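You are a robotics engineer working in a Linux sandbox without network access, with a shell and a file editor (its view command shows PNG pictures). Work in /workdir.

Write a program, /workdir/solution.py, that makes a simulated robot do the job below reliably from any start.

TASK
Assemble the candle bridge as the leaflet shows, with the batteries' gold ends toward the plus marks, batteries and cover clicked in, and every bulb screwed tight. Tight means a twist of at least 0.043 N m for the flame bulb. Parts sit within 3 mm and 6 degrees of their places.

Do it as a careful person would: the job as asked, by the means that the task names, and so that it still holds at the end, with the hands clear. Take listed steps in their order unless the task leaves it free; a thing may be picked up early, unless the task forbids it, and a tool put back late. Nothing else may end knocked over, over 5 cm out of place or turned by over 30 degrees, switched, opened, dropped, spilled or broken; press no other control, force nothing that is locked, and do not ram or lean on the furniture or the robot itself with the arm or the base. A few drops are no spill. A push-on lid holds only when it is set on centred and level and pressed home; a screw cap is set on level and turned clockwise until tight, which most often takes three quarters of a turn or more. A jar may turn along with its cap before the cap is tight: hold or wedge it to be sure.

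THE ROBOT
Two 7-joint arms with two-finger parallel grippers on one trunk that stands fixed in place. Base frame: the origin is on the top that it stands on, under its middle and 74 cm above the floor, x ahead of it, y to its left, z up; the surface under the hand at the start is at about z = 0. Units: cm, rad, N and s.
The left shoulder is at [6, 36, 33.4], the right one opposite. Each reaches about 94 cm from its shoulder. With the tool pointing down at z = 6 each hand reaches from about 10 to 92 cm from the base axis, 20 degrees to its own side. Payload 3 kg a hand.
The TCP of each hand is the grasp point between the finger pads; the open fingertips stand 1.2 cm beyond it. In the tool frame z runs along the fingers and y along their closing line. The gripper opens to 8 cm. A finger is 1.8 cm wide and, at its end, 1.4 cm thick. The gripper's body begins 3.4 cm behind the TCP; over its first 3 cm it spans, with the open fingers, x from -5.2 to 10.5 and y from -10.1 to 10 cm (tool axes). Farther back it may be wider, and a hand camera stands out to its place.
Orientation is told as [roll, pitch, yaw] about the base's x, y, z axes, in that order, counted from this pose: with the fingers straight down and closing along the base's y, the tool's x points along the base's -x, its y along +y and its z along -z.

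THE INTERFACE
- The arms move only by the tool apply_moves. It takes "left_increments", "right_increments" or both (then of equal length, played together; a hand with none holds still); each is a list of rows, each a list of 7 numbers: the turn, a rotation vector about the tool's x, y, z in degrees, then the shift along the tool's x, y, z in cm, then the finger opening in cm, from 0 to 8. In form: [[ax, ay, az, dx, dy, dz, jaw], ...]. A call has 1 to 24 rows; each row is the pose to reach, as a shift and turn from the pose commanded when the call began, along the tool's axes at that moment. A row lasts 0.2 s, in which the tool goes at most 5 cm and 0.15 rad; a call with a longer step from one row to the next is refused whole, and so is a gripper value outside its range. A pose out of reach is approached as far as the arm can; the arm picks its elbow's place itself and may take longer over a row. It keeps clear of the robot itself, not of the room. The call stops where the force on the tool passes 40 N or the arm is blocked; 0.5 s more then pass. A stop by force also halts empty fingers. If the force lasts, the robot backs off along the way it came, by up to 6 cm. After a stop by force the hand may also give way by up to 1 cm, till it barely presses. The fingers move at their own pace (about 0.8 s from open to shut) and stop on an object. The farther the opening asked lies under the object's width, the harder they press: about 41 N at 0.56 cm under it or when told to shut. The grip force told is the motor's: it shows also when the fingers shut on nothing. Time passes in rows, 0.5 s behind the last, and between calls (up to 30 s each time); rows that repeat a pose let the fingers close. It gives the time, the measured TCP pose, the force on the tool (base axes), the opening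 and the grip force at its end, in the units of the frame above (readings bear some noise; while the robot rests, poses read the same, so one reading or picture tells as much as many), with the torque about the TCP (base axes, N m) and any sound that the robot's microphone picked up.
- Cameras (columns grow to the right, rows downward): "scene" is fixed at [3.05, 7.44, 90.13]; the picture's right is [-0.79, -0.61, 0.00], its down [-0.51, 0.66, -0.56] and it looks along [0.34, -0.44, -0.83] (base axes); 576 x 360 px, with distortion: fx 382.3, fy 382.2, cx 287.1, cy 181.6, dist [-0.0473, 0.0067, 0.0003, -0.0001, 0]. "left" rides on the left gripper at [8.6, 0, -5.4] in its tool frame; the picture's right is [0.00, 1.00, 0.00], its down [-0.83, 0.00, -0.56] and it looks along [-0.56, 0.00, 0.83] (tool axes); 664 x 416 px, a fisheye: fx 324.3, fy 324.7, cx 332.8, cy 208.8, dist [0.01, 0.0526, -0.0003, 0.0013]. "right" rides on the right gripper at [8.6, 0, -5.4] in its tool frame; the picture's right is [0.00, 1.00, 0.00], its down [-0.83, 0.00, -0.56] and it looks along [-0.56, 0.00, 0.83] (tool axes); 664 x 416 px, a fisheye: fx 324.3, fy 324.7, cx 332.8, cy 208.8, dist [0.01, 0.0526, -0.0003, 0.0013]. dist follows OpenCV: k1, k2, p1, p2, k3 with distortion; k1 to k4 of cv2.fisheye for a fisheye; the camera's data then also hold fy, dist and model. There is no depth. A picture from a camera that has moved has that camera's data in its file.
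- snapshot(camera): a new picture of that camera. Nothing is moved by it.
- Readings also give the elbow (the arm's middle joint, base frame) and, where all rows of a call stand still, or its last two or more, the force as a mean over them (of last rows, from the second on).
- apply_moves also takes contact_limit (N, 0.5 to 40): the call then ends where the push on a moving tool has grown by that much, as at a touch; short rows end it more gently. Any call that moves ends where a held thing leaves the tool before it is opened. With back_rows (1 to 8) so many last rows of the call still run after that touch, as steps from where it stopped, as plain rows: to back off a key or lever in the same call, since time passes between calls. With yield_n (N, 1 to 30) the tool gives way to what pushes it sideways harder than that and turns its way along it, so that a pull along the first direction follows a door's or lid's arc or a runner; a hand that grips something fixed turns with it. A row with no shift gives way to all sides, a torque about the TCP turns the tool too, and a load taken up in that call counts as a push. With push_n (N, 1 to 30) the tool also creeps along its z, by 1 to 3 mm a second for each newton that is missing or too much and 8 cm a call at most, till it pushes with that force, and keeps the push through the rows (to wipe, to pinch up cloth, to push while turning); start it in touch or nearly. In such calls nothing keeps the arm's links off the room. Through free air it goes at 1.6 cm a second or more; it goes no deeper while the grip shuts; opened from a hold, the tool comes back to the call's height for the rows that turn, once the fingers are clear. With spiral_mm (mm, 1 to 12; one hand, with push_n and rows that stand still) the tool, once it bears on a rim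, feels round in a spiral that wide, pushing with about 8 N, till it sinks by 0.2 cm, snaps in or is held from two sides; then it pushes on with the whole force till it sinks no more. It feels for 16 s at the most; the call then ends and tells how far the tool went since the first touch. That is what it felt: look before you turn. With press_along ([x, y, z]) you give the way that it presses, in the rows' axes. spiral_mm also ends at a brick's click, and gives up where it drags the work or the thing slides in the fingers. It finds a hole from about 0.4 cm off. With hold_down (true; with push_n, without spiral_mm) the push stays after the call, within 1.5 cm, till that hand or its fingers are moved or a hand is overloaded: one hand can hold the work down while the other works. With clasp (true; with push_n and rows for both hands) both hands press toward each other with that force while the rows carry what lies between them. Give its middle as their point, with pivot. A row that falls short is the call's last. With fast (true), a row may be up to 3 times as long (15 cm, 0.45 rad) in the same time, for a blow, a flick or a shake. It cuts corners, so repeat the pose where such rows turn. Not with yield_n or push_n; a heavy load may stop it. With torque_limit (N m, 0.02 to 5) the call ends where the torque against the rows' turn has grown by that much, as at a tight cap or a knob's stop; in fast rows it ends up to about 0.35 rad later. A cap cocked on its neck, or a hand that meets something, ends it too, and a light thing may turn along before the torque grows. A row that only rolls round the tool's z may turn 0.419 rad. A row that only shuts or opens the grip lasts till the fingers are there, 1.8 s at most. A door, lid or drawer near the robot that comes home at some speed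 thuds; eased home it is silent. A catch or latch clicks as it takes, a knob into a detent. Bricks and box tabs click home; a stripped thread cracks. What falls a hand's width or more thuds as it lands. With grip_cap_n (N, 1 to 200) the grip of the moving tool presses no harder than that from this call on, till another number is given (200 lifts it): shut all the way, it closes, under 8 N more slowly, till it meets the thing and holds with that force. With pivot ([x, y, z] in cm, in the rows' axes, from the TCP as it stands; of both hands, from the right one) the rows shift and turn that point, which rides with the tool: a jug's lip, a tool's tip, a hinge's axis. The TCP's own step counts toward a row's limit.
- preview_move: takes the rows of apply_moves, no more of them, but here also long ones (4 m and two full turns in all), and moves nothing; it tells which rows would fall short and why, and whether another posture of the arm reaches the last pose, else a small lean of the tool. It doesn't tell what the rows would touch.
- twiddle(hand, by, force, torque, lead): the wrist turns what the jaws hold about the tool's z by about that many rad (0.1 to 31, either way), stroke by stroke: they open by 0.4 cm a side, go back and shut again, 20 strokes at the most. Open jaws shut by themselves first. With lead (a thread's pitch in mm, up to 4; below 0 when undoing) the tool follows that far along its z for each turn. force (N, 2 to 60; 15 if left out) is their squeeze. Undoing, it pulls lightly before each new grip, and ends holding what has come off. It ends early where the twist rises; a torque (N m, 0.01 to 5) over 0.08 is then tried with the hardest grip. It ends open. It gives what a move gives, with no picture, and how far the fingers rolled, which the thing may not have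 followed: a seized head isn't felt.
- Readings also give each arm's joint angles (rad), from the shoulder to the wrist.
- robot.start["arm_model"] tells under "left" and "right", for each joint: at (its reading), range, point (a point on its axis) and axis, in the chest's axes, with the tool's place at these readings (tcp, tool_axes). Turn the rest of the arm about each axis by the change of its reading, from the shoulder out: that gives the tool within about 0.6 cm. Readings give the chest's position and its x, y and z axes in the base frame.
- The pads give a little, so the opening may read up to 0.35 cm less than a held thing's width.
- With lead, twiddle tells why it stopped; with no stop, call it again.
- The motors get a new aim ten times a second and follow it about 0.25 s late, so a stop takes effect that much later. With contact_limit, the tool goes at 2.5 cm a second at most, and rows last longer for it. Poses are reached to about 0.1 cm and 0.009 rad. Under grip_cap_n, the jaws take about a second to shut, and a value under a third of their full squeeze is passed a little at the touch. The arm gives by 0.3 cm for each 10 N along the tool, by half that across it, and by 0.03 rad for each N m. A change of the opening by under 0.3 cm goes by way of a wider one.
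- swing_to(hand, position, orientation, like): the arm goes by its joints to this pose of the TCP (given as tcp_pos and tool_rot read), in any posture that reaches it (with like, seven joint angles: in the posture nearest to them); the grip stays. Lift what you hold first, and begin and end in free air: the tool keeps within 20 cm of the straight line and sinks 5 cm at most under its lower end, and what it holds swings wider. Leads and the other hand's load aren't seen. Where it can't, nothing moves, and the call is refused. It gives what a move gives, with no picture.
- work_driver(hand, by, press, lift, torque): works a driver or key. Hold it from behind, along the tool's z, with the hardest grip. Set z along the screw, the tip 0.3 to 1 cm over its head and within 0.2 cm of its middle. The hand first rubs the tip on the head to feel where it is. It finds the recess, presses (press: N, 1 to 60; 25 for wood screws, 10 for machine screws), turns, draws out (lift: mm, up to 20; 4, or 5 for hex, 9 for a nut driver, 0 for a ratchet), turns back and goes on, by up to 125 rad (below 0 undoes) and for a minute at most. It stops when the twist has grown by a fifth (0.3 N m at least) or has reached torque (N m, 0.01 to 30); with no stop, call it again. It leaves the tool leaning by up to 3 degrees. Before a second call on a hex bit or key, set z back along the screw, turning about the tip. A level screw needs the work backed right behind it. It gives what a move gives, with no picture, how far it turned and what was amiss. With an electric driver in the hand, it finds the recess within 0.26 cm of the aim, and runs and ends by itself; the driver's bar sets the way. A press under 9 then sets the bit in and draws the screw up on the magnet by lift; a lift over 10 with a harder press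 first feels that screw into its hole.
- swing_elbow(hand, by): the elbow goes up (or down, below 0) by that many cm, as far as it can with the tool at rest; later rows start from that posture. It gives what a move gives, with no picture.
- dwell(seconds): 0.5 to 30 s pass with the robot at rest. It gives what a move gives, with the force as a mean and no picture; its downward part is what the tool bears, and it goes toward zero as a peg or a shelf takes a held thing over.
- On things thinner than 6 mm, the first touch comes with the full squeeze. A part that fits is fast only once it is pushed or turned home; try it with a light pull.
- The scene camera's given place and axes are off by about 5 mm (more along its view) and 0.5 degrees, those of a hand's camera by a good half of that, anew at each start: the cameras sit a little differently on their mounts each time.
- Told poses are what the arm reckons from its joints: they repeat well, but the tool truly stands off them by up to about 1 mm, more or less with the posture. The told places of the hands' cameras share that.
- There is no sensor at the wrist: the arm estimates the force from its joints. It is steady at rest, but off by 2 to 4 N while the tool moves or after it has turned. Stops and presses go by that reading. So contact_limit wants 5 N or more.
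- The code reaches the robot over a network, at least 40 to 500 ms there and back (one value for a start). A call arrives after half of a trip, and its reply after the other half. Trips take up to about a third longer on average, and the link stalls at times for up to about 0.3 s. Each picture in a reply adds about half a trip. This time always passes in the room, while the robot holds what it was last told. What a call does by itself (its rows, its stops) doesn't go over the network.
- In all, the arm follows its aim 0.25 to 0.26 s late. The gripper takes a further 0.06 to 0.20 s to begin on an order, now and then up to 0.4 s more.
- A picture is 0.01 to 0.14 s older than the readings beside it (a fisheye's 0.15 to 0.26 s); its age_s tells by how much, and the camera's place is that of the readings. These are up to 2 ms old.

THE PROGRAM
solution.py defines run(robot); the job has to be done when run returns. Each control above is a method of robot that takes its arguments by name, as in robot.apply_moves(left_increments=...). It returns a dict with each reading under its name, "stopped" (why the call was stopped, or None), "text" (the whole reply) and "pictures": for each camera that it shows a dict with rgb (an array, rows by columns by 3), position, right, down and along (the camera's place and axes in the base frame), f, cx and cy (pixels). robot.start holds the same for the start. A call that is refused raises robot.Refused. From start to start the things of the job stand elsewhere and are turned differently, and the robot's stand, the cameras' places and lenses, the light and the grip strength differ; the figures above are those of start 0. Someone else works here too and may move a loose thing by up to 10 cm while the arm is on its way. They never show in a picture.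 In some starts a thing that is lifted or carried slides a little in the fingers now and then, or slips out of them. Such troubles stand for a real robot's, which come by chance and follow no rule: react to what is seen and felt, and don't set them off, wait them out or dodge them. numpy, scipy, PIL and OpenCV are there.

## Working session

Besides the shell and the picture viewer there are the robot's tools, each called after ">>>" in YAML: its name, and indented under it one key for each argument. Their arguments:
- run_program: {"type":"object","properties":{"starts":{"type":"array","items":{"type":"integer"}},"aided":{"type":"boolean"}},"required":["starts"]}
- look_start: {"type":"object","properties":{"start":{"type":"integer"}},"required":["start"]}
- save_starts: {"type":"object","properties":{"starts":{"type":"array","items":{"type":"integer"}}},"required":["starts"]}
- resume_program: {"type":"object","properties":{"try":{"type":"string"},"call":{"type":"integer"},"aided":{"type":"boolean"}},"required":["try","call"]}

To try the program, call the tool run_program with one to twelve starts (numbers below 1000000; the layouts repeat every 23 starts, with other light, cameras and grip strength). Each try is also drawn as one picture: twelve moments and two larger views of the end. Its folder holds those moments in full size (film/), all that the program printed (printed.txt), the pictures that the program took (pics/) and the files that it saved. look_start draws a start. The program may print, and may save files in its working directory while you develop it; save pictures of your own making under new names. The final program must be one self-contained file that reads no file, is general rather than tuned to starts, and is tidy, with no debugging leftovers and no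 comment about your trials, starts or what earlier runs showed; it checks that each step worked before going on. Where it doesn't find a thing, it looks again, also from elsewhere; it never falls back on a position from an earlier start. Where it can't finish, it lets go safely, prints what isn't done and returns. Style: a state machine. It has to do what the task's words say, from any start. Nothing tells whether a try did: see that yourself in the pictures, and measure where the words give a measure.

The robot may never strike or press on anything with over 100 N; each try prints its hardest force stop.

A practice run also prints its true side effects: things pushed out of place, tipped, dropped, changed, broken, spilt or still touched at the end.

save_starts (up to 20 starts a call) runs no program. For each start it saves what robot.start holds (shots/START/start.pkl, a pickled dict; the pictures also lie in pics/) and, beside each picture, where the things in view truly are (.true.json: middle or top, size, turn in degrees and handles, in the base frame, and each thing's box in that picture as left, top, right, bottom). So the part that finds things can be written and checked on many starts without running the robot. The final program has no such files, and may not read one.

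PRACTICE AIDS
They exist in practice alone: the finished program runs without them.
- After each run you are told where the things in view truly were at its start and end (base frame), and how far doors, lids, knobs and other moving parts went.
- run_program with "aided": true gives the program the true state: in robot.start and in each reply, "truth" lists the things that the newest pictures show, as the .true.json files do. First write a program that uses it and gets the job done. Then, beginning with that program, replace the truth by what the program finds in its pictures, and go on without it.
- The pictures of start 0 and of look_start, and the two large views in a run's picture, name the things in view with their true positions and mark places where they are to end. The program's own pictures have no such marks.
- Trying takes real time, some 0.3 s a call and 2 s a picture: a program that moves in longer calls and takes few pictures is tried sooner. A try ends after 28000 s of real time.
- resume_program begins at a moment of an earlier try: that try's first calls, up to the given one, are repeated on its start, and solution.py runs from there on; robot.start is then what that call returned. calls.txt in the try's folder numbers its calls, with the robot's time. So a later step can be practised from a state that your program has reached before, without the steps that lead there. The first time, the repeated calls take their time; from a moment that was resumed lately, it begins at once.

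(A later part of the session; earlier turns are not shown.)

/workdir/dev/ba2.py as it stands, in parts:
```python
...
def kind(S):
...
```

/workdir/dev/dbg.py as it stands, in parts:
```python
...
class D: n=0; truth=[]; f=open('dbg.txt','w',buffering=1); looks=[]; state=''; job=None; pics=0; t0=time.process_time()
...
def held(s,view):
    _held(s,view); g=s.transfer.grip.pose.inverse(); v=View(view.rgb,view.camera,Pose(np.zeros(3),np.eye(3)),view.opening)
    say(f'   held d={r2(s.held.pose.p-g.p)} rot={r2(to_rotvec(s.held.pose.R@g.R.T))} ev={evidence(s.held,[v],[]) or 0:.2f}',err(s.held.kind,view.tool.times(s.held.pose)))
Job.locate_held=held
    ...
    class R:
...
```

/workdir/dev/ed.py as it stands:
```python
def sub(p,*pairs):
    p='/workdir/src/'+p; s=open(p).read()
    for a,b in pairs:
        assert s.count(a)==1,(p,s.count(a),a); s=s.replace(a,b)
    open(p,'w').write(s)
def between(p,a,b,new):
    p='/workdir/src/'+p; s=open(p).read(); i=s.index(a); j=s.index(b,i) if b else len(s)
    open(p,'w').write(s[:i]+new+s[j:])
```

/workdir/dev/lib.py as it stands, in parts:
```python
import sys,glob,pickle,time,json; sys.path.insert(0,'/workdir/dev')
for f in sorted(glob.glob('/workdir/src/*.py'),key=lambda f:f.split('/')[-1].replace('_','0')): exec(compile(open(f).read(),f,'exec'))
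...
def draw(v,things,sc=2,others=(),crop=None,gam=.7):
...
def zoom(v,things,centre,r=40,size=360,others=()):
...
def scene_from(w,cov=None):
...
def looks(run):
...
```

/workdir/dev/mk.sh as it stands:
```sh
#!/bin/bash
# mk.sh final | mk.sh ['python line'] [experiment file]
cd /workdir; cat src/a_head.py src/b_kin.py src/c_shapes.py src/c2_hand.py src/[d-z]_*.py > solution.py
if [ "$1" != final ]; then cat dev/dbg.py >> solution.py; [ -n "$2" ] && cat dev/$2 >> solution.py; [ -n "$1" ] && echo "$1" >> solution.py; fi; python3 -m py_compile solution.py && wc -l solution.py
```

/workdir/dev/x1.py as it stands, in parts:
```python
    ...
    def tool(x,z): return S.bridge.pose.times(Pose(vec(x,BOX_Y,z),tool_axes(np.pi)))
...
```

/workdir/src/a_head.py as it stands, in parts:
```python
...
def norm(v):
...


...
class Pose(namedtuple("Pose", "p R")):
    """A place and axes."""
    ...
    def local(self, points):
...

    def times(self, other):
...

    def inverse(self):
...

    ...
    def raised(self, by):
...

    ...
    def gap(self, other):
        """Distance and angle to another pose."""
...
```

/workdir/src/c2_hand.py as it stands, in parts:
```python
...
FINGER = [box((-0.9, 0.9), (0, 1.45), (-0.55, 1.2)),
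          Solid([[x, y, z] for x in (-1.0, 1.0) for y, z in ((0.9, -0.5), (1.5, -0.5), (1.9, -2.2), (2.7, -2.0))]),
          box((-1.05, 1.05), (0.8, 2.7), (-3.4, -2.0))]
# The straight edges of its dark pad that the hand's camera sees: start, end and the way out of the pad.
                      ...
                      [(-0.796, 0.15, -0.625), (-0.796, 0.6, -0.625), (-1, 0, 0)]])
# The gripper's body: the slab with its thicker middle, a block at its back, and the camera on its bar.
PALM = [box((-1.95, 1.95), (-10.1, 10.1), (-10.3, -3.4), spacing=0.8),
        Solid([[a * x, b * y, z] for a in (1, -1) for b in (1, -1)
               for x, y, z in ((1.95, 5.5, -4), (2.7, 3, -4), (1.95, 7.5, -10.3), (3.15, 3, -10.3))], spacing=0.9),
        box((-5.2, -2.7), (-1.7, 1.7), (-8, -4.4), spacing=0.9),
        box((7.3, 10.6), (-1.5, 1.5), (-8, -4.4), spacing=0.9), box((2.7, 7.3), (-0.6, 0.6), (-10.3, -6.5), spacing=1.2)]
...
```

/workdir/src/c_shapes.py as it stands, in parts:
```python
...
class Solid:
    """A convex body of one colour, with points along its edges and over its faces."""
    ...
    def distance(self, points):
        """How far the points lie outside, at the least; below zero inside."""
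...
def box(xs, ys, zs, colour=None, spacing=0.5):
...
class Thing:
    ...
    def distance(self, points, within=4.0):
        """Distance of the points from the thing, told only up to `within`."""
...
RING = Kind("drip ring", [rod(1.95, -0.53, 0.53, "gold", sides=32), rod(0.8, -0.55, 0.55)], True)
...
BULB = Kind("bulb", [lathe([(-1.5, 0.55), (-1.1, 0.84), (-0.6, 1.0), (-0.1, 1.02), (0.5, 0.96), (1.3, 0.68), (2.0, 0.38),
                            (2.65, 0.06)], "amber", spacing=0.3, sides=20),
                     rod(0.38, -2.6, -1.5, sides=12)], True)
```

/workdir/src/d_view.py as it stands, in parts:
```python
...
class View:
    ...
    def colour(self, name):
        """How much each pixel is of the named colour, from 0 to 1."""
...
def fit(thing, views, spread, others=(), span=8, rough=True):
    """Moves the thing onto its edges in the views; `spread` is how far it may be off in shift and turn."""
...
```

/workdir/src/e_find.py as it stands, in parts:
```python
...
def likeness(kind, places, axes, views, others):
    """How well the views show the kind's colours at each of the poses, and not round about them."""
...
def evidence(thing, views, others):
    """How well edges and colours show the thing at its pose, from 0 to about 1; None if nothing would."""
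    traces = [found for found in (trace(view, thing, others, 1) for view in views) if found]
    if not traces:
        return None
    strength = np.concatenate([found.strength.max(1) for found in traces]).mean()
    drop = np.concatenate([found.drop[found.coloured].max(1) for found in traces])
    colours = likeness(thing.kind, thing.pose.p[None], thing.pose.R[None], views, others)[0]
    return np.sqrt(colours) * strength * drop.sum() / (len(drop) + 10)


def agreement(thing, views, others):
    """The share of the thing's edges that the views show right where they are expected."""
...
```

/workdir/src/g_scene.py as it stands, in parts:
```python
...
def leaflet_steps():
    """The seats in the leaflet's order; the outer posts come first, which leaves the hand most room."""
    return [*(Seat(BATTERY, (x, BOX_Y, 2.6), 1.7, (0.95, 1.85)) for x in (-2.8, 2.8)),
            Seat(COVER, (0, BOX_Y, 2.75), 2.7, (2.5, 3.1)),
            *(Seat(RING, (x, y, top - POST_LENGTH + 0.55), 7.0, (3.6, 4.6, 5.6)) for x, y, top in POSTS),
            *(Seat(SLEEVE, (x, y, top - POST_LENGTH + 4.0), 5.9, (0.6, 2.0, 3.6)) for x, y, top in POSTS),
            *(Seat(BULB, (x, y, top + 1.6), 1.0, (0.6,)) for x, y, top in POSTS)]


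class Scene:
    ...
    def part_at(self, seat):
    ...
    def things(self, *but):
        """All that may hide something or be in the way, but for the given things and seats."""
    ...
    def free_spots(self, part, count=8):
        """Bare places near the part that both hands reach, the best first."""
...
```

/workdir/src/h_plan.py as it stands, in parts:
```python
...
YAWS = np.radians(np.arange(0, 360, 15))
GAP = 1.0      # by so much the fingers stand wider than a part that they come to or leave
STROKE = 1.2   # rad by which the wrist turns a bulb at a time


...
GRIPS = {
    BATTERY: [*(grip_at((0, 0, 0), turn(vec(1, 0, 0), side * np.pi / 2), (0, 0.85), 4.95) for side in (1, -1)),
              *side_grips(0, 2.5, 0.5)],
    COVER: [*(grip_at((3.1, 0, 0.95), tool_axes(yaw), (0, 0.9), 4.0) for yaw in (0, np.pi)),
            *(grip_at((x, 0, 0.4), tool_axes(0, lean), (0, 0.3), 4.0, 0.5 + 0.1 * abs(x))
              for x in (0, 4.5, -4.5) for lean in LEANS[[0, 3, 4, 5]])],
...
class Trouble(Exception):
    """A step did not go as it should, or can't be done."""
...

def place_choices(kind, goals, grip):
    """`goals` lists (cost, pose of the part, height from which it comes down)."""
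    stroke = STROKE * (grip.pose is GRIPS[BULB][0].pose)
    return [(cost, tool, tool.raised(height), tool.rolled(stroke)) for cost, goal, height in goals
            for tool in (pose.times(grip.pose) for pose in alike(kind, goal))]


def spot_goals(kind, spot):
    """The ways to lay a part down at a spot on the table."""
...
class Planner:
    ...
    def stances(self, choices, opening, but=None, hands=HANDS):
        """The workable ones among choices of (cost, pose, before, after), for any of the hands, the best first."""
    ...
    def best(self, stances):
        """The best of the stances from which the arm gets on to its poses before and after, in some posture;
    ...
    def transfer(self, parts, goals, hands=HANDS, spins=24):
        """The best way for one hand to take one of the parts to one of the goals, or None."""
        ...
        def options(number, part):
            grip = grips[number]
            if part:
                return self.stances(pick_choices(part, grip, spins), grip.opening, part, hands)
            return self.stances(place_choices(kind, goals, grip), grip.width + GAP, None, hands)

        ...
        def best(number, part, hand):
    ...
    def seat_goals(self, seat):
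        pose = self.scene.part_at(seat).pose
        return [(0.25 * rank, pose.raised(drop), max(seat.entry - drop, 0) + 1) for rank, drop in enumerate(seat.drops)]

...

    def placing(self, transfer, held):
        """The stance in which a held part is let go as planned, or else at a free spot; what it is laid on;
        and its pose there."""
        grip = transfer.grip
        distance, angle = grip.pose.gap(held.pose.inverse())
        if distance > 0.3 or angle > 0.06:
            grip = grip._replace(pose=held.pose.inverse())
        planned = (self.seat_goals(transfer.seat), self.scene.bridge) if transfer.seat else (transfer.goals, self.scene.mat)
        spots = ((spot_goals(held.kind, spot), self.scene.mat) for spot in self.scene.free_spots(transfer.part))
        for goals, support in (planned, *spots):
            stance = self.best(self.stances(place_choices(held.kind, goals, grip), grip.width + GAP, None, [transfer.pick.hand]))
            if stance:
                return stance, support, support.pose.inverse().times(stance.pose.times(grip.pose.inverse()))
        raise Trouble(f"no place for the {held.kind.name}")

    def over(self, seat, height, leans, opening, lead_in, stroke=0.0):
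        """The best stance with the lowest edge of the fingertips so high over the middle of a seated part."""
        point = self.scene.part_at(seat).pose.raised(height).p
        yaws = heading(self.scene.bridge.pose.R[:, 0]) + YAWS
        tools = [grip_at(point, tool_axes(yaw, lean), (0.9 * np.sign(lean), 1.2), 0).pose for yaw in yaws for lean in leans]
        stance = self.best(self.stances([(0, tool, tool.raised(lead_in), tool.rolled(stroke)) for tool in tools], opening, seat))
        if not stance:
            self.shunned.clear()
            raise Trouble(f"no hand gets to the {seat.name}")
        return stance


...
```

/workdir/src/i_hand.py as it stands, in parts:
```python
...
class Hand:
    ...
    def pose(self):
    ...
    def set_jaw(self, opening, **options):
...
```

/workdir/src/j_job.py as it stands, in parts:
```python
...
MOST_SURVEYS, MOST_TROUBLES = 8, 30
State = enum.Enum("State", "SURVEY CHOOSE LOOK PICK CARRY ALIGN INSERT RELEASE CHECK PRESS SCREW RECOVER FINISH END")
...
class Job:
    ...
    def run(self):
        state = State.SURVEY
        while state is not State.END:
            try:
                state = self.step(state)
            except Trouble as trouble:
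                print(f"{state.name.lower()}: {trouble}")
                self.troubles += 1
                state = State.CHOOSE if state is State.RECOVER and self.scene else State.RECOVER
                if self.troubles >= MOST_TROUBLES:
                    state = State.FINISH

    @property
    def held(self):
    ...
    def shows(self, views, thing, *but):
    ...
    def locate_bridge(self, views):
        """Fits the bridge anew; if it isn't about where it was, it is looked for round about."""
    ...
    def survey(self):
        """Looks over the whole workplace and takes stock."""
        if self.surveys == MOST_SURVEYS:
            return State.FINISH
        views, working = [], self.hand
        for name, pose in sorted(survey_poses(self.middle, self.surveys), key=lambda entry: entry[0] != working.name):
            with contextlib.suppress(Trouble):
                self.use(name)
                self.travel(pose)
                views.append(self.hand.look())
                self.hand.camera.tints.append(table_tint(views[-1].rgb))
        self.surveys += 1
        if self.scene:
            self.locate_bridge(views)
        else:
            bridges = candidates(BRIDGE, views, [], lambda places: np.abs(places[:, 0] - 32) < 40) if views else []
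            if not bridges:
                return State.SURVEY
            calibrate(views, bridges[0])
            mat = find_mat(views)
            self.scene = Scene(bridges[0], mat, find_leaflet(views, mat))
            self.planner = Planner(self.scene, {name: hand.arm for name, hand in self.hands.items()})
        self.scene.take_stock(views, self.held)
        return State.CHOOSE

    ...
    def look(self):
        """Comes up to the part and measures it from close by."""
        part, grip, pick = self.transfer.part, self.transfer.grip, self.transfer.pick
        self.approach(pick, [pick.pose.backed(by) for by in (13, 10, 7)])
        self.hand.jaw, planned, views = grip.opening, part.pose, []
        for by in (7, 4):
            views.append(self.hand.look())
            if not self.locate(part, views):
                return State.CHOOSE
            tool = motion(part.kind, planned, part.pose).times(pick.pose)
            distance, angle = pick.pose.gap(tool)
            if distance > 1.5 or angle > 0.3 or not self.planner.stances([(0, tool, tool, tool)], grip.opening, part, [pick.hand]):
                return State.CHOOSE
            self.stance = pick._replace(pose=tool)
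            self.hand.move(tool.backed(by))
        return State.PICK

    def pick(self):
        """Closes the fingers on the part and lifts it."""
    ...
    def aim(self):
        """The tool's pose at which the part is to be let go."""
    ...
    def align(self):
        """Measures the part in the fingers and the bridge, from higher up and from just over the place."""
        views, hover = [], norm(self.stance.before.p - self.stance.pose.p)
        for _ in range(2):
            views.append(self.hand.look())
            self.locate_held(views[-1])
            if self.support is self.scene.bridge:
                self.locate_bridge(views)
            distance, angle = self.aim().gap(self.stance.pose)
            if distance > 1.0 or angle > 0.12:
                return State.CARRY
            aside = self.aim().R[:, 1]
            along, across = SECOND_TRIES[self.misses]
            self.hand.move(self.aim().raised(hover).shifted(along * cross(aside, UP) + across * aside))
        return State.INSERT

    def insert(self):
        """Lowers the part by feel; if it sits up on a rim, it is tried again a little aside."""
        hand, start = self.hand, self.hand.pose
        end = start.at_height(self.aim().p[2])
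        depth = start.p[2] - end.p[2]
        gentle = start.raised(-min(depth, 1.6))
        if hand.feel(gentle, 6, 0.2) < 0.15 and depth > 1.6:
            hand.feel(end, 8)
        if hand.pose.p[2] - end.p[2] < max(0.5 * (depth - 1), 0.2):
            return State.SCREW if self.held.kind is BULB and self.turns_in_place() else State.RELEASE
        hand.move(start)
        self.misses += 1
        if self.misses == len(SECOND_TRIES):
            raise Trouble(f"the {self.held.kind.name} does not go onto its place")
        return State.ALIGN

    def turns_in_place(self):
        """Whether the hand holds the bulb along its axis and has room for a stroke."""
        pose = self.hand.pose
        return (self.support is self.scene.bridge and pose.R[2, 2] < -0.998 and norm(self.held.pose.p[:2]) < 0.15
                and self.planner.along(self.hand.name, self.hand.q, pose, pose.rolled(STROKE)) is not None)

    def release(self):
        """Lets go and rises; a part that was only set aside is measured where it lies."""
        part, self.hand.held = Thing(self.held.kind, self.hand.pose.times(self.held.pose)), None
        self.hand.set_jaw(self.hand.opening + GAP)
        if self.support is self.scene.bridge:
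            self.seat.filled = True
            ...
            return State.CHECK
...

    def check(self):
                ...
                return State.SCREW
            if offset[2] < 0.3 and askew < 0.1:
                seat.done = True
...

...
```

```bash
cd /workdir
cat > /tmp/e.py <<'E'
import sys; sys.path.insert(0,'/workdir/dev')
from ed import *
sub('c_shapes.py',("""          Solid([[x, y, z] for x in (-1.0, 1.0) for y, z in ((0.9, -0.5), (1.5, -0.5), (1.9, -2.2), (2.7, -2.0))]),
          box((-1.05, 1.05), (0.8, 2.7), (-3.4, -2.0))]""",
"""          Solid([[x, y, z] for x in (-1.0, 1.0) for y, z in ((0.9, -0.5), (1.55, -0.5), (1.5, -2.1), (2.07, -2.0))]),
          Solid([[x, y, z] for x in (-1.05, 1.05) for y, z in ((0.8, -2.0), (2.07, -2.0), (0.8, -3.4), (2.72, -3.4))])]"""),
("""# The gripper's body: the slab with its thicker middle, a block at its back, and the camera on its bar.
PALM = [box((-1.95, 1.95), (-10.1, 10.1), (-10.3, -3.4), spacing=0.8),
        Solid([[a * x, b * y, z] for a in (1, -1) for b in (1, -1)
               for x, y, z in ((1.95, 5.5, -4), (2.7, 3, -4), (1.95, 7.5, -10.3), (3.15, 3, -10.3))], spacing=0.9),
""","""# The gripper's body: the slab with its thicker middle and shoulder, a block at its back, and the camera on its bar.
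PALM = [box((-1.87, 1.87), (-10.1, 10.1), (-10.3, -3.4), spacing=0.8),
        Solid([[a * x, b * y, z] for a in (1, -1) for b in (1, -1)
               for x, y, z in ((1.87, 5.5, -4), (2.7, 3, -4), (1.87, 6.2, -10.3), (3.15, 3, -10.3))], spacing=0.9),
        box((-2.6, 2.6), (3, 8), (-10.3, -7.9), spacing=0.8),
"""))
sub('e_find.py',("""    colours = likeness(thing.kind, thing.pose.p[None], thing.pose.R[None], views, others)[0]
""","""    apart = [other for other in others if other.distance(thing.pose.p[None])[0] > 0.3]
    colours = likeness(thing.kind, thing.pose.p[None], thing.pose.R[None], views, apart)[0]
"""))
E
python3 /tmp/e.py; cat > dev/t28.py <<'E'
from lib import *
for run in ('021_start20','021_start1'):
  L,view=looks(run); ims=[]
  for i,l in enumerate(L):
    if l['state']=='CHECK':
        v=view(i); S=scene_from(l['world']); seat=S.seats[l['seat']]; part=S.part_at(seat); p0=part.pose.p
        fit(part,[v],(0.1,0.1,0.4,.03,.03,.03),S.things(seat),span=16)
        print(run,i,seat.name,part.pose.p-p0,round(evidence(part,[v],S.things(seat)) or 0,2),round(agreement(part,[v],S.things(seat)),2))
        if seat.kind is RING and len(ims)<4: ims.append(zoom(v,[part],part.pose.p,70,360,S.things(seat)))
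  if run.endswith('20'): A=ims
v=view(25); im=draw(v,[],1); im[v.colour('open')<.5]//=2
v=view(49); im2=draw(v,[],1); im2[v.colour('open')<.5]//=2
cv2.imwrite('/workdir/v/a.png',np.vstack([np.hstack(A),cv2.resize(np.hstack([im,im2]),(1440,451))]))
E
export OMP_NUM_THREADS=1; cd dev; python3 t28.py
```

```text
021_start20 13 battery at -3 cm [-0.035  0.071  0.734] 0.38 0.86
021_start20 14 battery at -3 cm [-0.05   0.096 -0.087] 0.48 0.79
021_start20 20 battery at +3 cm [0.062 0.022 0.716] 0.43 0.8
021_start20 21 battery at +3 cm [0.015 0.024 0.085] 0.64 0.85
021_start20 27 cover at +0 cm [-0.     0.08   0.164] 0.97 0.93
021_start20 28 cover at +0 cm [ 0.079  0.027 -0.146] 0.59 0.84
021_start20 37 drip ring at -12 cm [-0.005 -0.098  0.19 ] 0 0.73
021_start20 51 drip ring at -12 cm [-0.056 -0.082  1.263] 0 0.58
021_start20 65 drip ring at -12 cm [ 0.01  -0.051  0.808] 0 0.46
021_start20 79 drip ring at -12 cm [-0.13  -0.08  -0.435] 0 0.42
021_start1 13 battery at -3 cm [ 0.019 -0.096  0.738] 0.56 0.88
021_start1 14 battery at -3 cm [ 0.015 -0.092 -0.184] 0.62 0.85
021_start1 20 battery at +3 cm [ 0.045 -0.068  0.775] 0.59 0.88
021_start1 21 battery at +3 cm [ 0.035 -0.086 -0.108] 0.56 0.79
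021_start1 31 cover at +0 cm [0.032 0.058 0.138] 0.68 0.95
021_start1 32 cover at +0 cm [-0.059  0.011 -0.036] 0.65 0.92
021_start1 38 drip ring at -12 cm [-0.074  0.054  0.013] 0 0.67
021_start1 63 drip ring at -12 cm [-0.016  0.058  1.318] 0 0.54
021_start1 86 drip ring at -12 cm [-0.114  0.07  -0.366] 0 0.36
021_start1 100 drip ring at -12 cm [-0.041  0.159 -0.639] 0 0.48Traceback (most recent call last):
  File "/tmp/e.py", line 3, in <module>
    sub('c_shapes.py',("""          Solid([[x, y, z] for x in (-1.0, 1.0) for y, z in ((0.9, -0.5), (1.5, -0.5), (1.9, -2.2), (2.7, -2.0))]),
    ~~~^^^^^^^^^^^^^^^^^^^^^^^^^^^^^^^^^^^^^^^^^^^^^^^^^^^^^^^^^^^^^^^^^^^^^^^^^^^^^^^^^^^^^^^^^^^^^^^^^^^^^^^^^^^^^^^^^^^^^^^^^^^^^^^^^^^^^^
              box((-1.05, 1.05), (0.8, 2.7), (-3.4, -2.0))]""",
              ^^^^^^^^^^^^^^^^^^^^^^^^^^^^^^^^^^^^^^^^^^^^^^^^^
    ...<10 lines>...
            box((-2.6, 2.6), (3, 8), (-10.3, -7.9), spacing=0.8),
            ^^^^^^^^^^^^^^^^^^^^^^^^^^^^^^^^^^^^^^^^^^^^^^^^^^^^^
    """))
    ^^^^^
  File "/workdir/dev/ed.py", line 4, in sub
    assert s.count(a)==1,(p,s.count(a),a); s=s.replace(a,b)
           ^^^^^^^^^^^^^
AssertionError: ('/workdir/src/c_shapes.py', 0, '          Solid([[x, y, z] for x in (-1.0, 1.0) for y, z in ((0.9, -0.5), (1.5, -0.5), (1.9, -2.2), (2.7, -2.0))]),\n          box((-1.05, 1.05), (0.8, 2.7), (-3.4, -2.0))]')
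```

View /workdir/v/a.png

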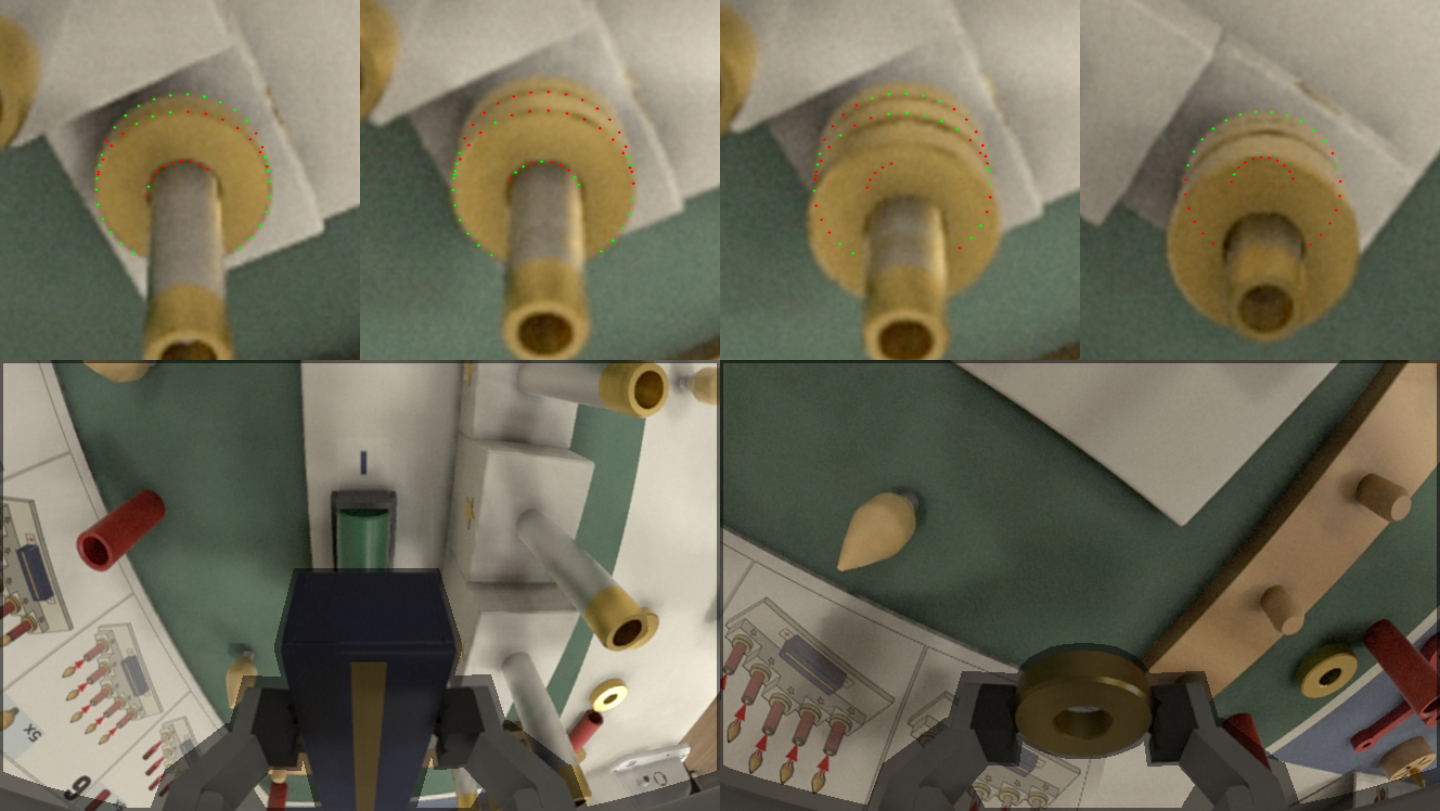

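```bash
cd /workdir; sed -i "s/sub('c_shapes.py'/sub('c2_hand.py'/" /tmp/e.py; python3 /tmp/e.py; cat > /tmp/e.py <<'E'
import sys; sys.path.insert(0,'/workdir/dev')
from ed import *
sub('g_scene.py',("""    and `drops` are the heights above it at which the part may be let go, the best first.\"\"\"""",
"""    and `drops` tells how little each height above it is liked as the one at which the part is let go.\"\"\""""),
("1.7, (0.95, 1.85))","1.7, {0.95: 0, 1.85: 0.3})"),("2.7, (2.5, 3.1))","2.7, {0.65: 0, 1.2: 1.5, 2.6: 5})"),
("7.0, (3.6, 4.6, 5.6))","7.0, {3.6: 0, 4.6: 0.25, 5.6: 0.5})"),("5.9, (0.6, 2.0, 3.6))","5.9, {0.6: 0, 2.0: 0.25, 3.6: 0.5})"),("1.0, (0.6,))","1.0, {0.6: 0})"))
sub('h_plan.py',("GAP = 1.0      # by so much the fingers stand wider than a part that they come to or leave\n",
"GAP = 1.0      # by so much the fingers stand wider than a part that they come to\nSLACK = 0.4    # and at least by so much when they leave it\n"),
("place_choices(kind, goals, grip), grip.width + GAP, None, hands)","place_choices(kind, goals, grip), grip.width + SLACK, None, hands)"),
("[(0.25 * rank, pose.raised(drop), max(seat.entry - drop, 0) + 1) for rank, drop in enumerate(seat.drops)]","[(cost, pose.raised(drop), max(seat.entry - drop, 0) + 1) for drop, cost in seat.drops.items()]"),
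("""def place_choices(kind, goals, grip):
    \"\"\"`goals` lists (cost, pose of the part, height from which it comes down).\"\"\"
    stroke = STROKE * (grip.pose is GRIPS[BULB][0].pose)
    return [(cost, tool,""","""def along_bulb(kind, tool):
    \"\"\"Whether a tool, given in the part's frame, holds a bulb so that the wrist can turn it in.\"\"\"
    return kind is BULB and tool.R[2, 2] < -0.998 and norm(tool.local(np.zeros(3))[:2]) < 0.15


def place_choices(kind, goals, grip):
    \"\"\"`goals` lists (cost, pose of the part, height from which it comes down).\"\"\"
    stroke = STROKE * along_bulb(kind, grip.pose)
    return [(cost, tool,"""))
between('h_plan.py',"    def placing(self","    def over(",'''    def placing(self, transfer, held):
        """The stance in which a held part is let go as planned, or else at a free spot; what it is laid on;
        and its pose there. The hand makes up for a slight swing of the part in the fingers only where it has room."""
        grips = [transfer.grip._replace(pose=held.pose.inverse(), cost=0)]
        if transfer.grip.pose.gap(grips[0].pose)[1] < 0.1:
            grips.append(transfer.grip._replace(pose=Pose(held.pose.p, transfer.grip.pose.R.T).inverse(), cost=1))
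        planned = (self.seat_goals(transfer.seat), self.scene.bridge) if transfer.seat else (transfer.goals, self.scene.mat)
        spots = ((spot_goals(held.kind, spot), self.scene.mat) for spot in self.scene.free_spots(transfer.part))
        for goals, support in (planned, *spots):
            choices = [(cost + grip.cost, *poses) for grip in grips for cost, *poses in place_choices(held.kind, goals, grip)]
            stance = self.best(self.stances(choices, transfer.grip.width + SLACK, None, [transfer.pick.hand]))
            if stance:
                return stance, support, support.pose.inverse().times(stance.pose.times(held.pose))
        raise Trouble(f"no place for the {held.kind.name}")

    def has_room(self, hand, tool, opening, but=None):
        return bool(self.stances([(0, tool, tool, tool)], opening, but, [hand]))

''')
sub('j_job.py',("not self.planner.stances([(0, tool, tool, tool)], grip.opening, part, [pick.hand])","not self.planner.has_room(pick.hand, tool, grip.opening, part)"),
("""            if distance > 1.0 or angle > 0.12:
                return State.CARRY
""","""            if distance > 1.0 or angle > 0.12 or not self.planner.has_room(self.hand.name, self.aim(), self.hand.opening):
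                self.troubles += 1
                return State.CARRY
"""),
("""        self.hand.set_jaw(self.hand.opening + GAP)
        if self.support""","""        self.hand.set_jaw(self.hand.opening + 1.5 * SLACK)
        if self.support"""),
("""pose.R[2, 2] < -0.998 and norm(self.held.pose.p[:2]) < 0.15
""","""along_bulb(self.held.kind, self.held.pose.inverse())
"""),
("State.SCREW if self.held.kind is BULB and self.turns_in_place()","State.SCREW if self.turns_in_place()"),
("if offset[2] < 0.3 and askew < 0.1:","if offset[2] < 0.45 and askew < 0.1:"),
("""                    state = State.FINISH

""","""                    state = State.FINISH

"""),
("""                if self.troubles >= MOST_TROUBLES:
                    state = State.FINISH
""","""            if self.troubles >= MOST_TROUBLES and state is not State.END:
                state = State.FINISH
"""),
("""            self.locate_bridge(views)
        else:
            bridges""","""            self.locate_bridge(views)
            self.seat.filled = self.seat.filled or self.shows(views, self.scene.part_at(self.seat))
        else:
            bridges"""),
)
E
python3 /tmp/e.py; export OMP_NUM_THREADS=1; cd dev; python3 t28.py | grep ring; cat t22.py
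```

```text
021_start20 37 drip ring at -12 cm [-0.005 -0.098  0.19 ] 0.49 0.73
021_start20 51 drip ring at -12 cm [-0.056 -0.082  1.263] 0.3 0.58
021_start20 65 drip ring at -12 cm [ 0.01  -0.051  0.808] 0.13 0.46
021_start20 79 drip ring at -12 cm [-0.13  -0.08  -0.435] 0.03 0.42
021_start1 38 drip ring at -12 cm [-0.074  0.054  0.013] 0.43 0.67
021_start1 63 drip ring at -12 cm [-0.016  0.058  1.318] 0.41 0.54
021_start1 86 drip ring at -12 cm [-0.114  0.07  -0.366] 0.06 0.36
021_start1 100 drip ring at -12 cm [-0.041  0.159 -0.639] 0.1 0.48
exec(open('/workdir/dev/lib.py').read()); import os
def scene_of(s):
    d=pickle.load(open(f'/workdir/shots/{s}/start.pkl','rb')); ch=Pose(np.array(d['chest position']),np.array(d['chest axes']).T)
    A={h:Arm(d['arm_model'][h],ch) for h in HANDS}; m,l,P,cov=world(s); b=Thing(BRIDGE,Pose(*pickle.load(open(f'/workdir/dev/cal{s}.pkl','rb'))[1]))
    S=Scene(b,m,l); S.loose=P; S.clutter.covered=cov
    for c in cov: S.clutter.gaps[c]=CELL*(ndimage.distance_transform_edt(~cov[c])-ndimage.distance_transform_edt(cov[c]))
    return S,Planner(S,A)
tl=lambda st:int(np.degrees(np.arccos(-st.pose.R[2,2].clip(-1,1))))
def show(t): return '%s%.1f(%d/%d%s)'%(t.pick.hand[0],t.cost,tl(t.pick),tl(t.place),'~'*bool(t.grip.aside)+''.join(c for c,st in zip('pP',(t.pick,t.place)) if abs(st.q[4])>1.8))
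def far(st,ends): return next(g for g in (Pl.along(st.hand,st.q,st.pose,e) for e in ends) if g is not None)
def trip(t):
    h=t.pick.hand; o=''; pts=np.vstack([PALM_POINTS,finger_points(t.grip.width+1)]); q=Q[h]
    for st,held in ((t.pick,0),(t.place,1)):
        g=far(st,[st.before.raised(5),st.before.raised(3),st.before] if held else [st.pose.backed(d) for d in (13,10,7,4)])
        t0=time.time(); r=Route(Pl,h,q,g,np.vstack([pts,t.grip.pose.local(t.part.kind.hull)]) if held else pts).find(); TT[0]+=time.time()-t0
        if r is None: o+='!route%d'%held; pickle.dump((s,h,q,g,t.grip.pose.local(t.part.kind.hull) if held else np.zeros((0,3)),t.grip.width,[x.filled for x in S.seats],[(p.kind.name,tuple(p.pose)) for p in S.loose]),open('/tmp/fail%d_%d.pkl'%(s,len(hops)),'wb'))
        else: hops.append(len(r))
        q=far(st,[st.pose.raised(d) for d in (6,4.8,3.6,2)]+[st.after])
        if not held: S.loose.remove(t.part)
    S.loose.append(t.part); Q[h]=g; return o
if __name__=='__main__':
  for s in map(int,sys.argv[1:]):
    S,Pl=scene_of(s); out=''; t0=time.time(); last=None; Q={h:Pl.arms[h].at for h in HANDS}; hops=[]; TT=[0]
    for seat in S.seats[:int(os.environ.get('N',18))]:
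        if seat.kind is not last: out+=' |'+seat.kind.name[:3]; last=seat.kind
        while True:
            t=Pl.next_transfer(seat); to=t and t.seat
            if t: out+=trip(t)
            if to or not t: break
            out+=' [%s %s]'%(t.part.kind.name[:3],show(t)); t.part.pose=t.place.pose.times(t.grip.pose.inverse()); t.part.set_aside+=1
        if t: out+=' '+(show(t) if t.cost>2 else t.pick.hand[0]); S.loose.remove(t.part)
        else: out+=' NONE'
        seat.filled=True
    print(s,'%.0fs'%(time.time()-t0),'%.0fs'%TT[0],np.bincount(hops)[1:],out,flush=True)
```

```bash
cd /workdir; sed -i 's/ev={evidence(s.held,\[v\],\[\]) or 0:.2f}/ev={evidence(s.held,[v],[]) or 0:.2f} ag={_agree(s.held,[v],[]):.2f}/' dev/dbg.py; sed -i "s/^def show(t): return '%s%.1f(%d\/%d%s)'%(t.pick.hand\[0\],t.cost,tl(t.pick),tl(t.place),/def show(t): return '%s%.1f(%d\/%d%s)'%(t.pick.hand[0],t.cost,tl(t.pick),tl(t.place),(' z%.1f'%t.place.pose.p[2])*(t.part.kind is COVER)+/" dev/t22.py; export OMP_NUM_THREADS=1 OPENBLAS_NUM_THREADS=1; cd dev; (N=3 python3 t22.py $(seq 0 2 22) > /tmp/o1 &  N=3 python3 t22.py $(seq 1 2 22) > /tmp/o2; wait); sort -n /tmp/o1 /tmp/o2
```

```text
0 4s 2s [3 2 1]  |bat r r2.6(15/15) |cov r3.3(0/0 z5.3)
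1 3s 2s [1 3 2]  |bat r r |cov r5.8(0/0 z5.2p)
2 2s 1s [2 1 3]  |bat r l |cov r5.5(0/0 z5.3p)
3 2s 0s [3 3]  |bat r l |cov r5.8(17/0 z5.3~)
4 6s 2s [2 4 1 0 0 0 0 1]  |bat r3.9(45/0~) [bat r6.8(45/45p)] r |cov r4.7(0/0 z5.3)
5 13s 5s [1 0 0 0 1 1 1]  |bat r3.9(0/0P) r5.4(15/0P) |cov NONE
6 12s 8s [2 2 2 1 1]  |bat r4.9(15/0P) l3.9(15/0) |cov [cov r4.1(0/0 z3.5p)] l4.4(0/0 z5.2)
7 2s 0s [4 2]  |bat r r |cov l4.3(0/0 z5.2)
8 10s 6s [3 2 3]  |bat r3.9(0/0P) l3.8(0/0) |cov [cov r4.1(0/0 z3.5p)] l4.0(0/0 z5.2)
9 2s 0s [3 3]  |bat r r2.4(30/0) |cov l4.1(0/0 z5.3)
10 5s 3s [0 1 3 0 1 0 1]  |bat r r5.5(15/0~) |cov r5.0(0/0 z5.3)
11 6s 3s [3 3 2]  |bat r [bat r4.7(17/15p)] l |cov r2.7(0/0 z5.3)
12 11s 9s [1 0 0 1 1 2 0 1]  |bat r3.3(15/0P) r5.5(15/0P) |cov r5.7(0/0 z5.2P)
13 9s 3s [3 5 2]  |bat l [bat r2.0(15/15)] l |cov [cov r4.2(17/0 z3.5~)] r2.8(0/0 z5.3)
14 2s 0s [2 2]  |bat l4.1(0/15) NONE |cov l4.1(0/0 z5.2)
15 4s 2s [1 1 2 1 1]  |bat l r |cov r6.6(0/0 z5.3~p)
16 3s 1s [3 2 1]  |bat l r3.2(13/30) |cov r5.0(0/0 z5.3P)
17 7s 2s [2 3 1 1 0 0 0 0 1]  |bat r [bul r0.4(0/0)] NONE |cov [cov r3.6(30/29 z2.3)] l5.5(17/0 z5.3~)
18 8s 7s [1 0 2 0 2 1]  |bat r r4.0(0/0P) |cov r4.1(0/0 z5.2P)
19 3s 2s [1 3 2]  |bat r r |cov r3.9(0/0 z5.3p)
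20 2s 0s [2 3 1]  |bat r l2.9(0/30) |cov l3.7(0/0 z5.3)
21 4s 1s [1 4 2 0 1]  |bat r [bat r2.6(17/15)] l |cov l3.1(0/0 z5.2)
22 9s 6s [1 2 3 2]  |bat r2.4(15/0P) [bat r4.3(0/0p)] l2.1(0/0) |cov r5.2(0/0 z5.4P)
```

```bash
cd /workdir; dev/mk.sh
```

```text
1944 solution.py
```

>>> run_program:
  starts: [20,9,1,2]
  aided: true

```text
start 20: the program ran to its end; ended at 877 s after 624 calls; force stops 1, the hardest at 40 N; side effects: none; picture: runs/026_start20/film.png
truly, at the start (base frame, cm): candle bridge middle [33.3, -0.1, 7.4], turned -95.0 degrees; drip ring middle [22.1, 38.8, 0.6], turned -163.0 degrees; candle sleeve middle [20.0, 40.8, 2.9], turned 65.0 degrees; drip ring middle [21.3, 17.0, 0.6], turned 3.0 degrees; candle sleeve middle [25.8, 40.0, 2.9], turned 0.0 degrees; drip ring middle [46.8, -1.6, 0.6], turned 148.0 degrees; candle sleeve middle [17.3, 2.6, 2.9], turned -104.0 degrees; drip ring middle [32.2, 35.7, 0.6], turned -150.0 degrees; candle sleeve middle [15.8, 8.8, 2.9], turned 81.0 degrees; drip ring middle [43.8, 32.3, 0.6], turned -14.0 degrees; candle sleeve middle [22.6, 9.2, 2.9], turned 5.0 degrees; flame bulb middle [9.8, -13.0, 2.6], turned 119.0 degrees; flame bulb middle [57.1, -21.6, 2.6], turned -135.0 degrees; flame bulb middle [23.3, -30.0, 2.6], turned -172.0 degrees; flame bulb middle [12.5, -19.9, 2.6], turned -150.0 degrees; flame bulb middle [19.9, -9.7, 2.6], turned -39.0 degrees
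truly, at the end (base frame, cm): candle bridge middle [33.5, -0.1, 7.4], turned -95.0 degrees; drip ring middle [15.9, 40.4, 0.6], turned -166.0 degrees; candle sleeve middle [12.1, -4.1, 2.9], turned 108.0 degrees; drip ring middle [36.0, -12.4, 4.0], turned 79.0 degrees; candle sleeve middle [46.2, -12.0, 2.9], turned -30.0 degrees; drip ring middle [37.6, 5.5, 6.2], turned -137.0 degrees; candle sleeve middle [17.3, 2.6, 2.9], turned -104.0 degrees; drip ring middle [36.5, -6.5, 6.2], turned -28.0 degrees; candle sleeve middle [15.8, 8.8, 2.9], turned 81.0 degrees; drip ring middle [38.1, 11.5, 4.0], turned -27.0 degrees; candle sleeve middle [22.6, 9.2, 2.9], turned 5.0 degrees; flame bulb middle [9.8, -13.0, 2.6], turned 119.0 degrees; flame bulb middle [57.1, -21.6, 2.6], turned -135.0 degrees; flame bulb middle [23.3, -30.0, 2.6], turned -172.0 degrees; flame bulb middle [12.5, -19.9, 2.6], turned -150.0 degrees; flame bulb middle [19.9, -9.7, 2.6], turned -39.0 degrees
done: battery at -3 cm
done: battery at +3 cm
done: cover at +0 cm
done: drip ring at -12 cm
done: drip ring at +12 cm
look: a pose is out of reach
look: a pose is out of reach
look: a pose is out of reach
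look: a pose is out of reach
look: stopped (right hand): the force on the tool passed its limit at 40 N (the readings are from after the stop); the commanded pose is now the measured one
done: drip ring at -6 cm
done: drip ring at +6 cm
no way to the drip ring at +0 cm yet
no way to the drip ring at +0 cm yet
no way to the drip ring at +0 cm yet
no way to the drip ring at +0 cm yet
no way to the drip ring at +0 cm yet
no way to the drip ring at +0 cm yet
no way to the drip ring at +0 cm yet
not done: drip ring at +0 cm, sleeve at -12 cm, sleeve at +12 cm, sleeve at -6 cm, sleeve at +6 cm, sleeve at +0 cm, bulb at -12 cm, bulb at +12 cm, bulb at -6 cm, bulb at +6 cm, bulb at +0 cm

start 9: the program ran to its end; ended at 1850 s after 826 calls; force stops 0; side effects: none; picture: runs/026_start9/film.png
truly, at the start (base frame, cm): candle bridge middle [33.1, -10.1, 7.4], turned 92.0 degrees; drip ring middle [49.7, 24.2, 0.6], turned -106.0 degrees; candle sleeve middle [49.6, 3.3, 2.9], turned 95.0 degrees; drip ring middle [21.4, -16.6, 0.6], turned 157.0 degrees; candle sleeve middle [44.1, 10.2, 1.0], turned -177.0 degrees; drip ring middle [15.0, 15.2, 0.6], turned 27.0 degrees; candle sleeve middle [56.0, 26.4, 2.9], turned 160.0 degrees; drip ring middle [31.3, 25.8, 0.6], turned -112.0 degrees; candle sleeve middle [21.9, 6.8, 2.9], turned 73.0 degrees; drip ring middle [48.2, 7.1, 0.6], turned -163.0 degrees; candle sleeve middle [30.3, 29.9, 2.9], turned 28.0 degrees; flame bulb middle [28.4, 9.9, 2.6], turned -56.0 degrees; flame bulb middle [45.7, -12.9, 2.6], turned 7.0 degrees; flame bulb middle [44.4, -22.4, 2.6], turned -142.0 degrees; flame bulb middle [53.8, -35.1, 2.6], turned 163.0 degrees; flame bulb middle [42.8, -47.1, 2.6],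 turned -64.0 degrees
truly, at the end (base frame, cm): candle bridge middle [32.4, -10.3, 7.4], turned 90.0 degrees; drip ring middle [28.9, -22.3, 4.0], turned -106.0 degrees; candle sleeve middle [28.9, -22.3, 7.4], turned 20.0 degrees; drip ring middle [28.9, -10.2, 8.4], turned -67.0 degrees; candle sleeve middle [28.9, -10.3, 11.8], turned -38.0 degrees; drip ring middle [28.9, 1.7, 4.0], turned -79.0 degrees; candle sleeve middle [28.9, 1.7, 7.4], turned -139.0 degrees; drip ring middle [28.9, -4.3, 6.2], turned 38.0 degrees; candle sleeve middle [28.9, -16.3, 9.6], turned 75.0 degrees; drip ring middle [28.9, -16.2, 6.2], turned 4.0 degrees; candle sleeve middle [28.9, -4.3, 9.6], turned 112.0 degrees; flame bulb middle [28.9, -10.3, 16.4], turned 23.0 degrees; flame bulb middle [28.9, -22.3, 12.0], turned -81.0 degrees; flame bulb middle [28.9, -16.3, 14.2], turned 148.0 degrees; flame bulb middle [28.9, 1.7, 12.0], turned 2.0 degrees; flame bulb middle [28.9, -4.3, 14.2], turned -103.0 degrees
done: battery at -3 cm
done: battery at +3 cm
press: the cover at +0 cm did not click in
press: the cover at +0 cm did not click in
done: cover at +0 cm
done: drip ring at -12 cm
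done: drip ring at +12 cm
done: drip ring at -6 cm
done: drip ring at +6 cm
done: drip ring at +0 cm
done: sleeve at -12 cm
done: sleeve at +12 cm
done: sleeve at -6 cm
done: sleeve at +6 cm
done: sleeve at +0 cm
screw: apply_moves was refused: row 1 steps farther than a row can; nothing moved
done: bulb at -12 cm
done: bulb at +12 cm
done: bulb at -6 cm
done: bulb at +6 cm
done: bulb at +0 cm
the candle bridge is assembled

start 1: the program ran to its end; ended at 1905 s after 981 calls; force stops 0; side effects: none; picture: runs/026_start1/film.png
truly, at the start (base frame, cm): candle bridge middle [35.3, -6.7, 7.4], turned 83.0 degrees; drip ring middle [16.7, 0.6, 0.6], turned -70.0 degrees; candle sleeve middle [27.5, 17.7, 2.9], turned -80.0 degrees; drip ring middle [46.0, 22.8, 0.6], turned -94.0 degrees; candle sleeve middle [52.9, 21.6, 2.9], turned 56.0 degrees; drip ring middle [16.7, 21.9, 0.6], turned -23.0 degrees; candle sleeve middle [51.2, -13.8, 2.9], turned 60.0 degrees; drip ring middle [16.4, 9.4, 0.6], turned 171.0 degrees; candle sleeve middle [17.9, 15.0, 1.0], turned -13.0 degrees; drip ring middle [48.3, 6.7, 0.6], turned -138.0 degrees; candle sleeve middle [42.3, 24.4, 2.9], turned -154.0 degrees; flame bulb middle [48.3, -1.4, 2.6], turned 171.0 degrees; flame bulb middle [48.1, -21.8, 2.6], turned 170.0 degrees; flame bulb middle [18.3, -18.3, 2.6], turned -67.0 degrees; flame bulb middle [35.6, -38.4, 2.6], turned 106.0 degrees; battery middle [45.5, -49.5, 1.3], turned 18.0 degrees
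truly, at the end (base frame, cm): candle bridge middle [34.5, -6.4, 7.4], turned 82.0 degrees; drip ring middle [32.6, 6.0, 4.0], turned -101.0 degrees; candle sleeve middle [31.7, 0.0, 9.6], turned 175.0 degrees; drip ring middle [31.8, 0.0, 6.2], turned -20.0 degrees; candle sleeve middle [29.4, -17.9, 7.4], turned -142.0 degrees; drip ring middle [31.0, -5.9, 8.4], turned -72.0 degrees; candle sleeve middle [30.2, -11.8, 9.6], turned -30.0 degrees; drip ring middle [30.2, -11.8, 6.2], turned 111.0 degrees; candle sleeve middle [31.0, -5.9, 11.8], turned 157.0 degrees; drip ring middle [29.4, -17.8, 4.0], turned 71.0 degrees; candle sleeve middle [32.6, 6.0, 7.4], turned -83.0 degrees; flame bulb middle [32.6, 6.0, 12.0], turned 173.0 degrees; flame bulb middle [29.4, -17.8, 12.0], turned -26.0 degrees; flame bulb middle [30.2, -11.9, 14.2], turned 148.0 degrees; flame bulb middle [31.0, -5.9, 16.4], turned -118.0 degrees; flame bulb middle [31.8, 0.0, 14.2], turned -59.0 degrees
done: battery at -3 cm
no way to the battery at +3 cm yet
done: battery at +3 cm
done: cover at +0 cm
done: drip ring at -12 cm
done: drip ring at +12 cm
done: drip ring at -6 cm
done: drip ring at +6 cm
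done: drip ring at +0 cm
done: sleeve at -12 cm
done: sleeve at +12 cm
done: sleeve at -6 cm
done: sleeve at +6 cm
done: sleeve at +0 cm
done: bulb at -12 cm
done: bulb at +12 cm
done: bulb at -6 cm
done: bulb at +6 cm
done: bulb at +0 cm
the candle bridge is assembled

start 2: the program ran to its end; ended at 1981 s after 862 calls; force stops 0; side effects: none; picture: runs/026_start2/film.png
truly, at the start (base frame, cm): candle bridge middle [32.3, 1.2, 7.4], turned -87.0 degrees; drip ring middle [22.6, 35.4, 0.6], turned -24.0 degrees; candle sleeve middle [62.5, 41.3, 1.0], turned 169.0 degrees; drip ring middle [61.2, 28.4, 0.6], turned -60.0 degrees; candle sleeve middle [53.8, 30.9, 2.9], turned -34.0 degrees; drip ring middle [61.4, 35.5, 0.6], turned -104.0 degrees; candle sleeve middle [30.4, 28.4, 2.9], turned -73.0 degrees; drip ring middle [46.8, 35.9, 0.6], turned -12.0 degrees; candle sleeve middle [49.9, 18.9, 2.9], turned -170.0 degrees; flame bulb middle [15.8, 2.4, 2.6], turned -84.0 degrees; flame bulb middle [18.8, -10.1, 2.6], turned 31.0 degrees; flame bulb middle [58.6, -23.4, 2.6], turned -112.0 degrees; flame bulb middle [45.5, -10.9, 2.6], turned -75.0 degrees; battery middle [56.7, -29.6, 1.3], turned -155.0 degrees; battery middle [49.7, 1.5, 1.3], turned -65.0 degrees; battery cover middle [28.0, -36.7, 1.6], turned -25.0 degrees
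truly, at the end (base frame, cm): candle bridge middle [32.2, 0.9, 7.4], turned -87.0 degrees; drip ring middle [35.7, 1.1, 8.4], turned -57.0 degrees; candle sleeve middle [36.1, -4.9, 9.6], turned -41.0 degrees; drip ring middle [35.5, 7.1, 6.2], turned 161.0 degrees; candle sleeve middle [35.8, 1.1, 11.8], turned 82.0 degrees; drip ring middle [36.0, -4.8, 6.2], turned 134.0 degrees; candle sleeve middle [36.4, -10.9, 7.4], turned 142.0 degrees; drip ring middle [35.1, 13.1, 4.0], turned 81.0 degrees; candle sleeve middle [35.5, 7.1, 9.6], turned 1.0 degrees; drip ring middle [36.3, -10.9, 4.0], turned -68.0 degrees; candle sleeve middle [35.2, 13.1, 7.4], turned 94.0 degrees; flame bulb middle [36.3, -10.9, 12.0], turned -84.0 degrees; flame bulb middle [36.0, -4.9, 14.2], turned -49.0 degrees; flame bulb middle [35.4, 7.1, 14.2], turned 9.0 degrees; flame bulb middle [35.7, 1.1, 16.4], turned 12.0 degrees; flame bulb middle [35.1, 13.1, 12.0], turned -33.0 degrees
done: battery at -3 cm
done: battery at +3 cm
done: cover at +0 cm
done: drip ring at -12 cm
done: drip ring at +12 cm
done: drip ring at -6 cm
done: drip ring at +6 cm
done: drip ring at +0 cm
done: sleeve at -12 cm
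done: sleeve at +12 cm
done: sleeve at -6 cm
done: sleeve at +6 cm
the sleeve at +0 cm is not on its seat
done: sleeve at +0 cm
screw: apply_moves was refused: row 1 steps farther than a row can; nothing moved
done: bulb at -12 cm
done: bulb at +12 cm
done: bulb at -6 cm
done: bulb at +6 cm
done: bulb at +0 cm
the candle bridge is assembled
```

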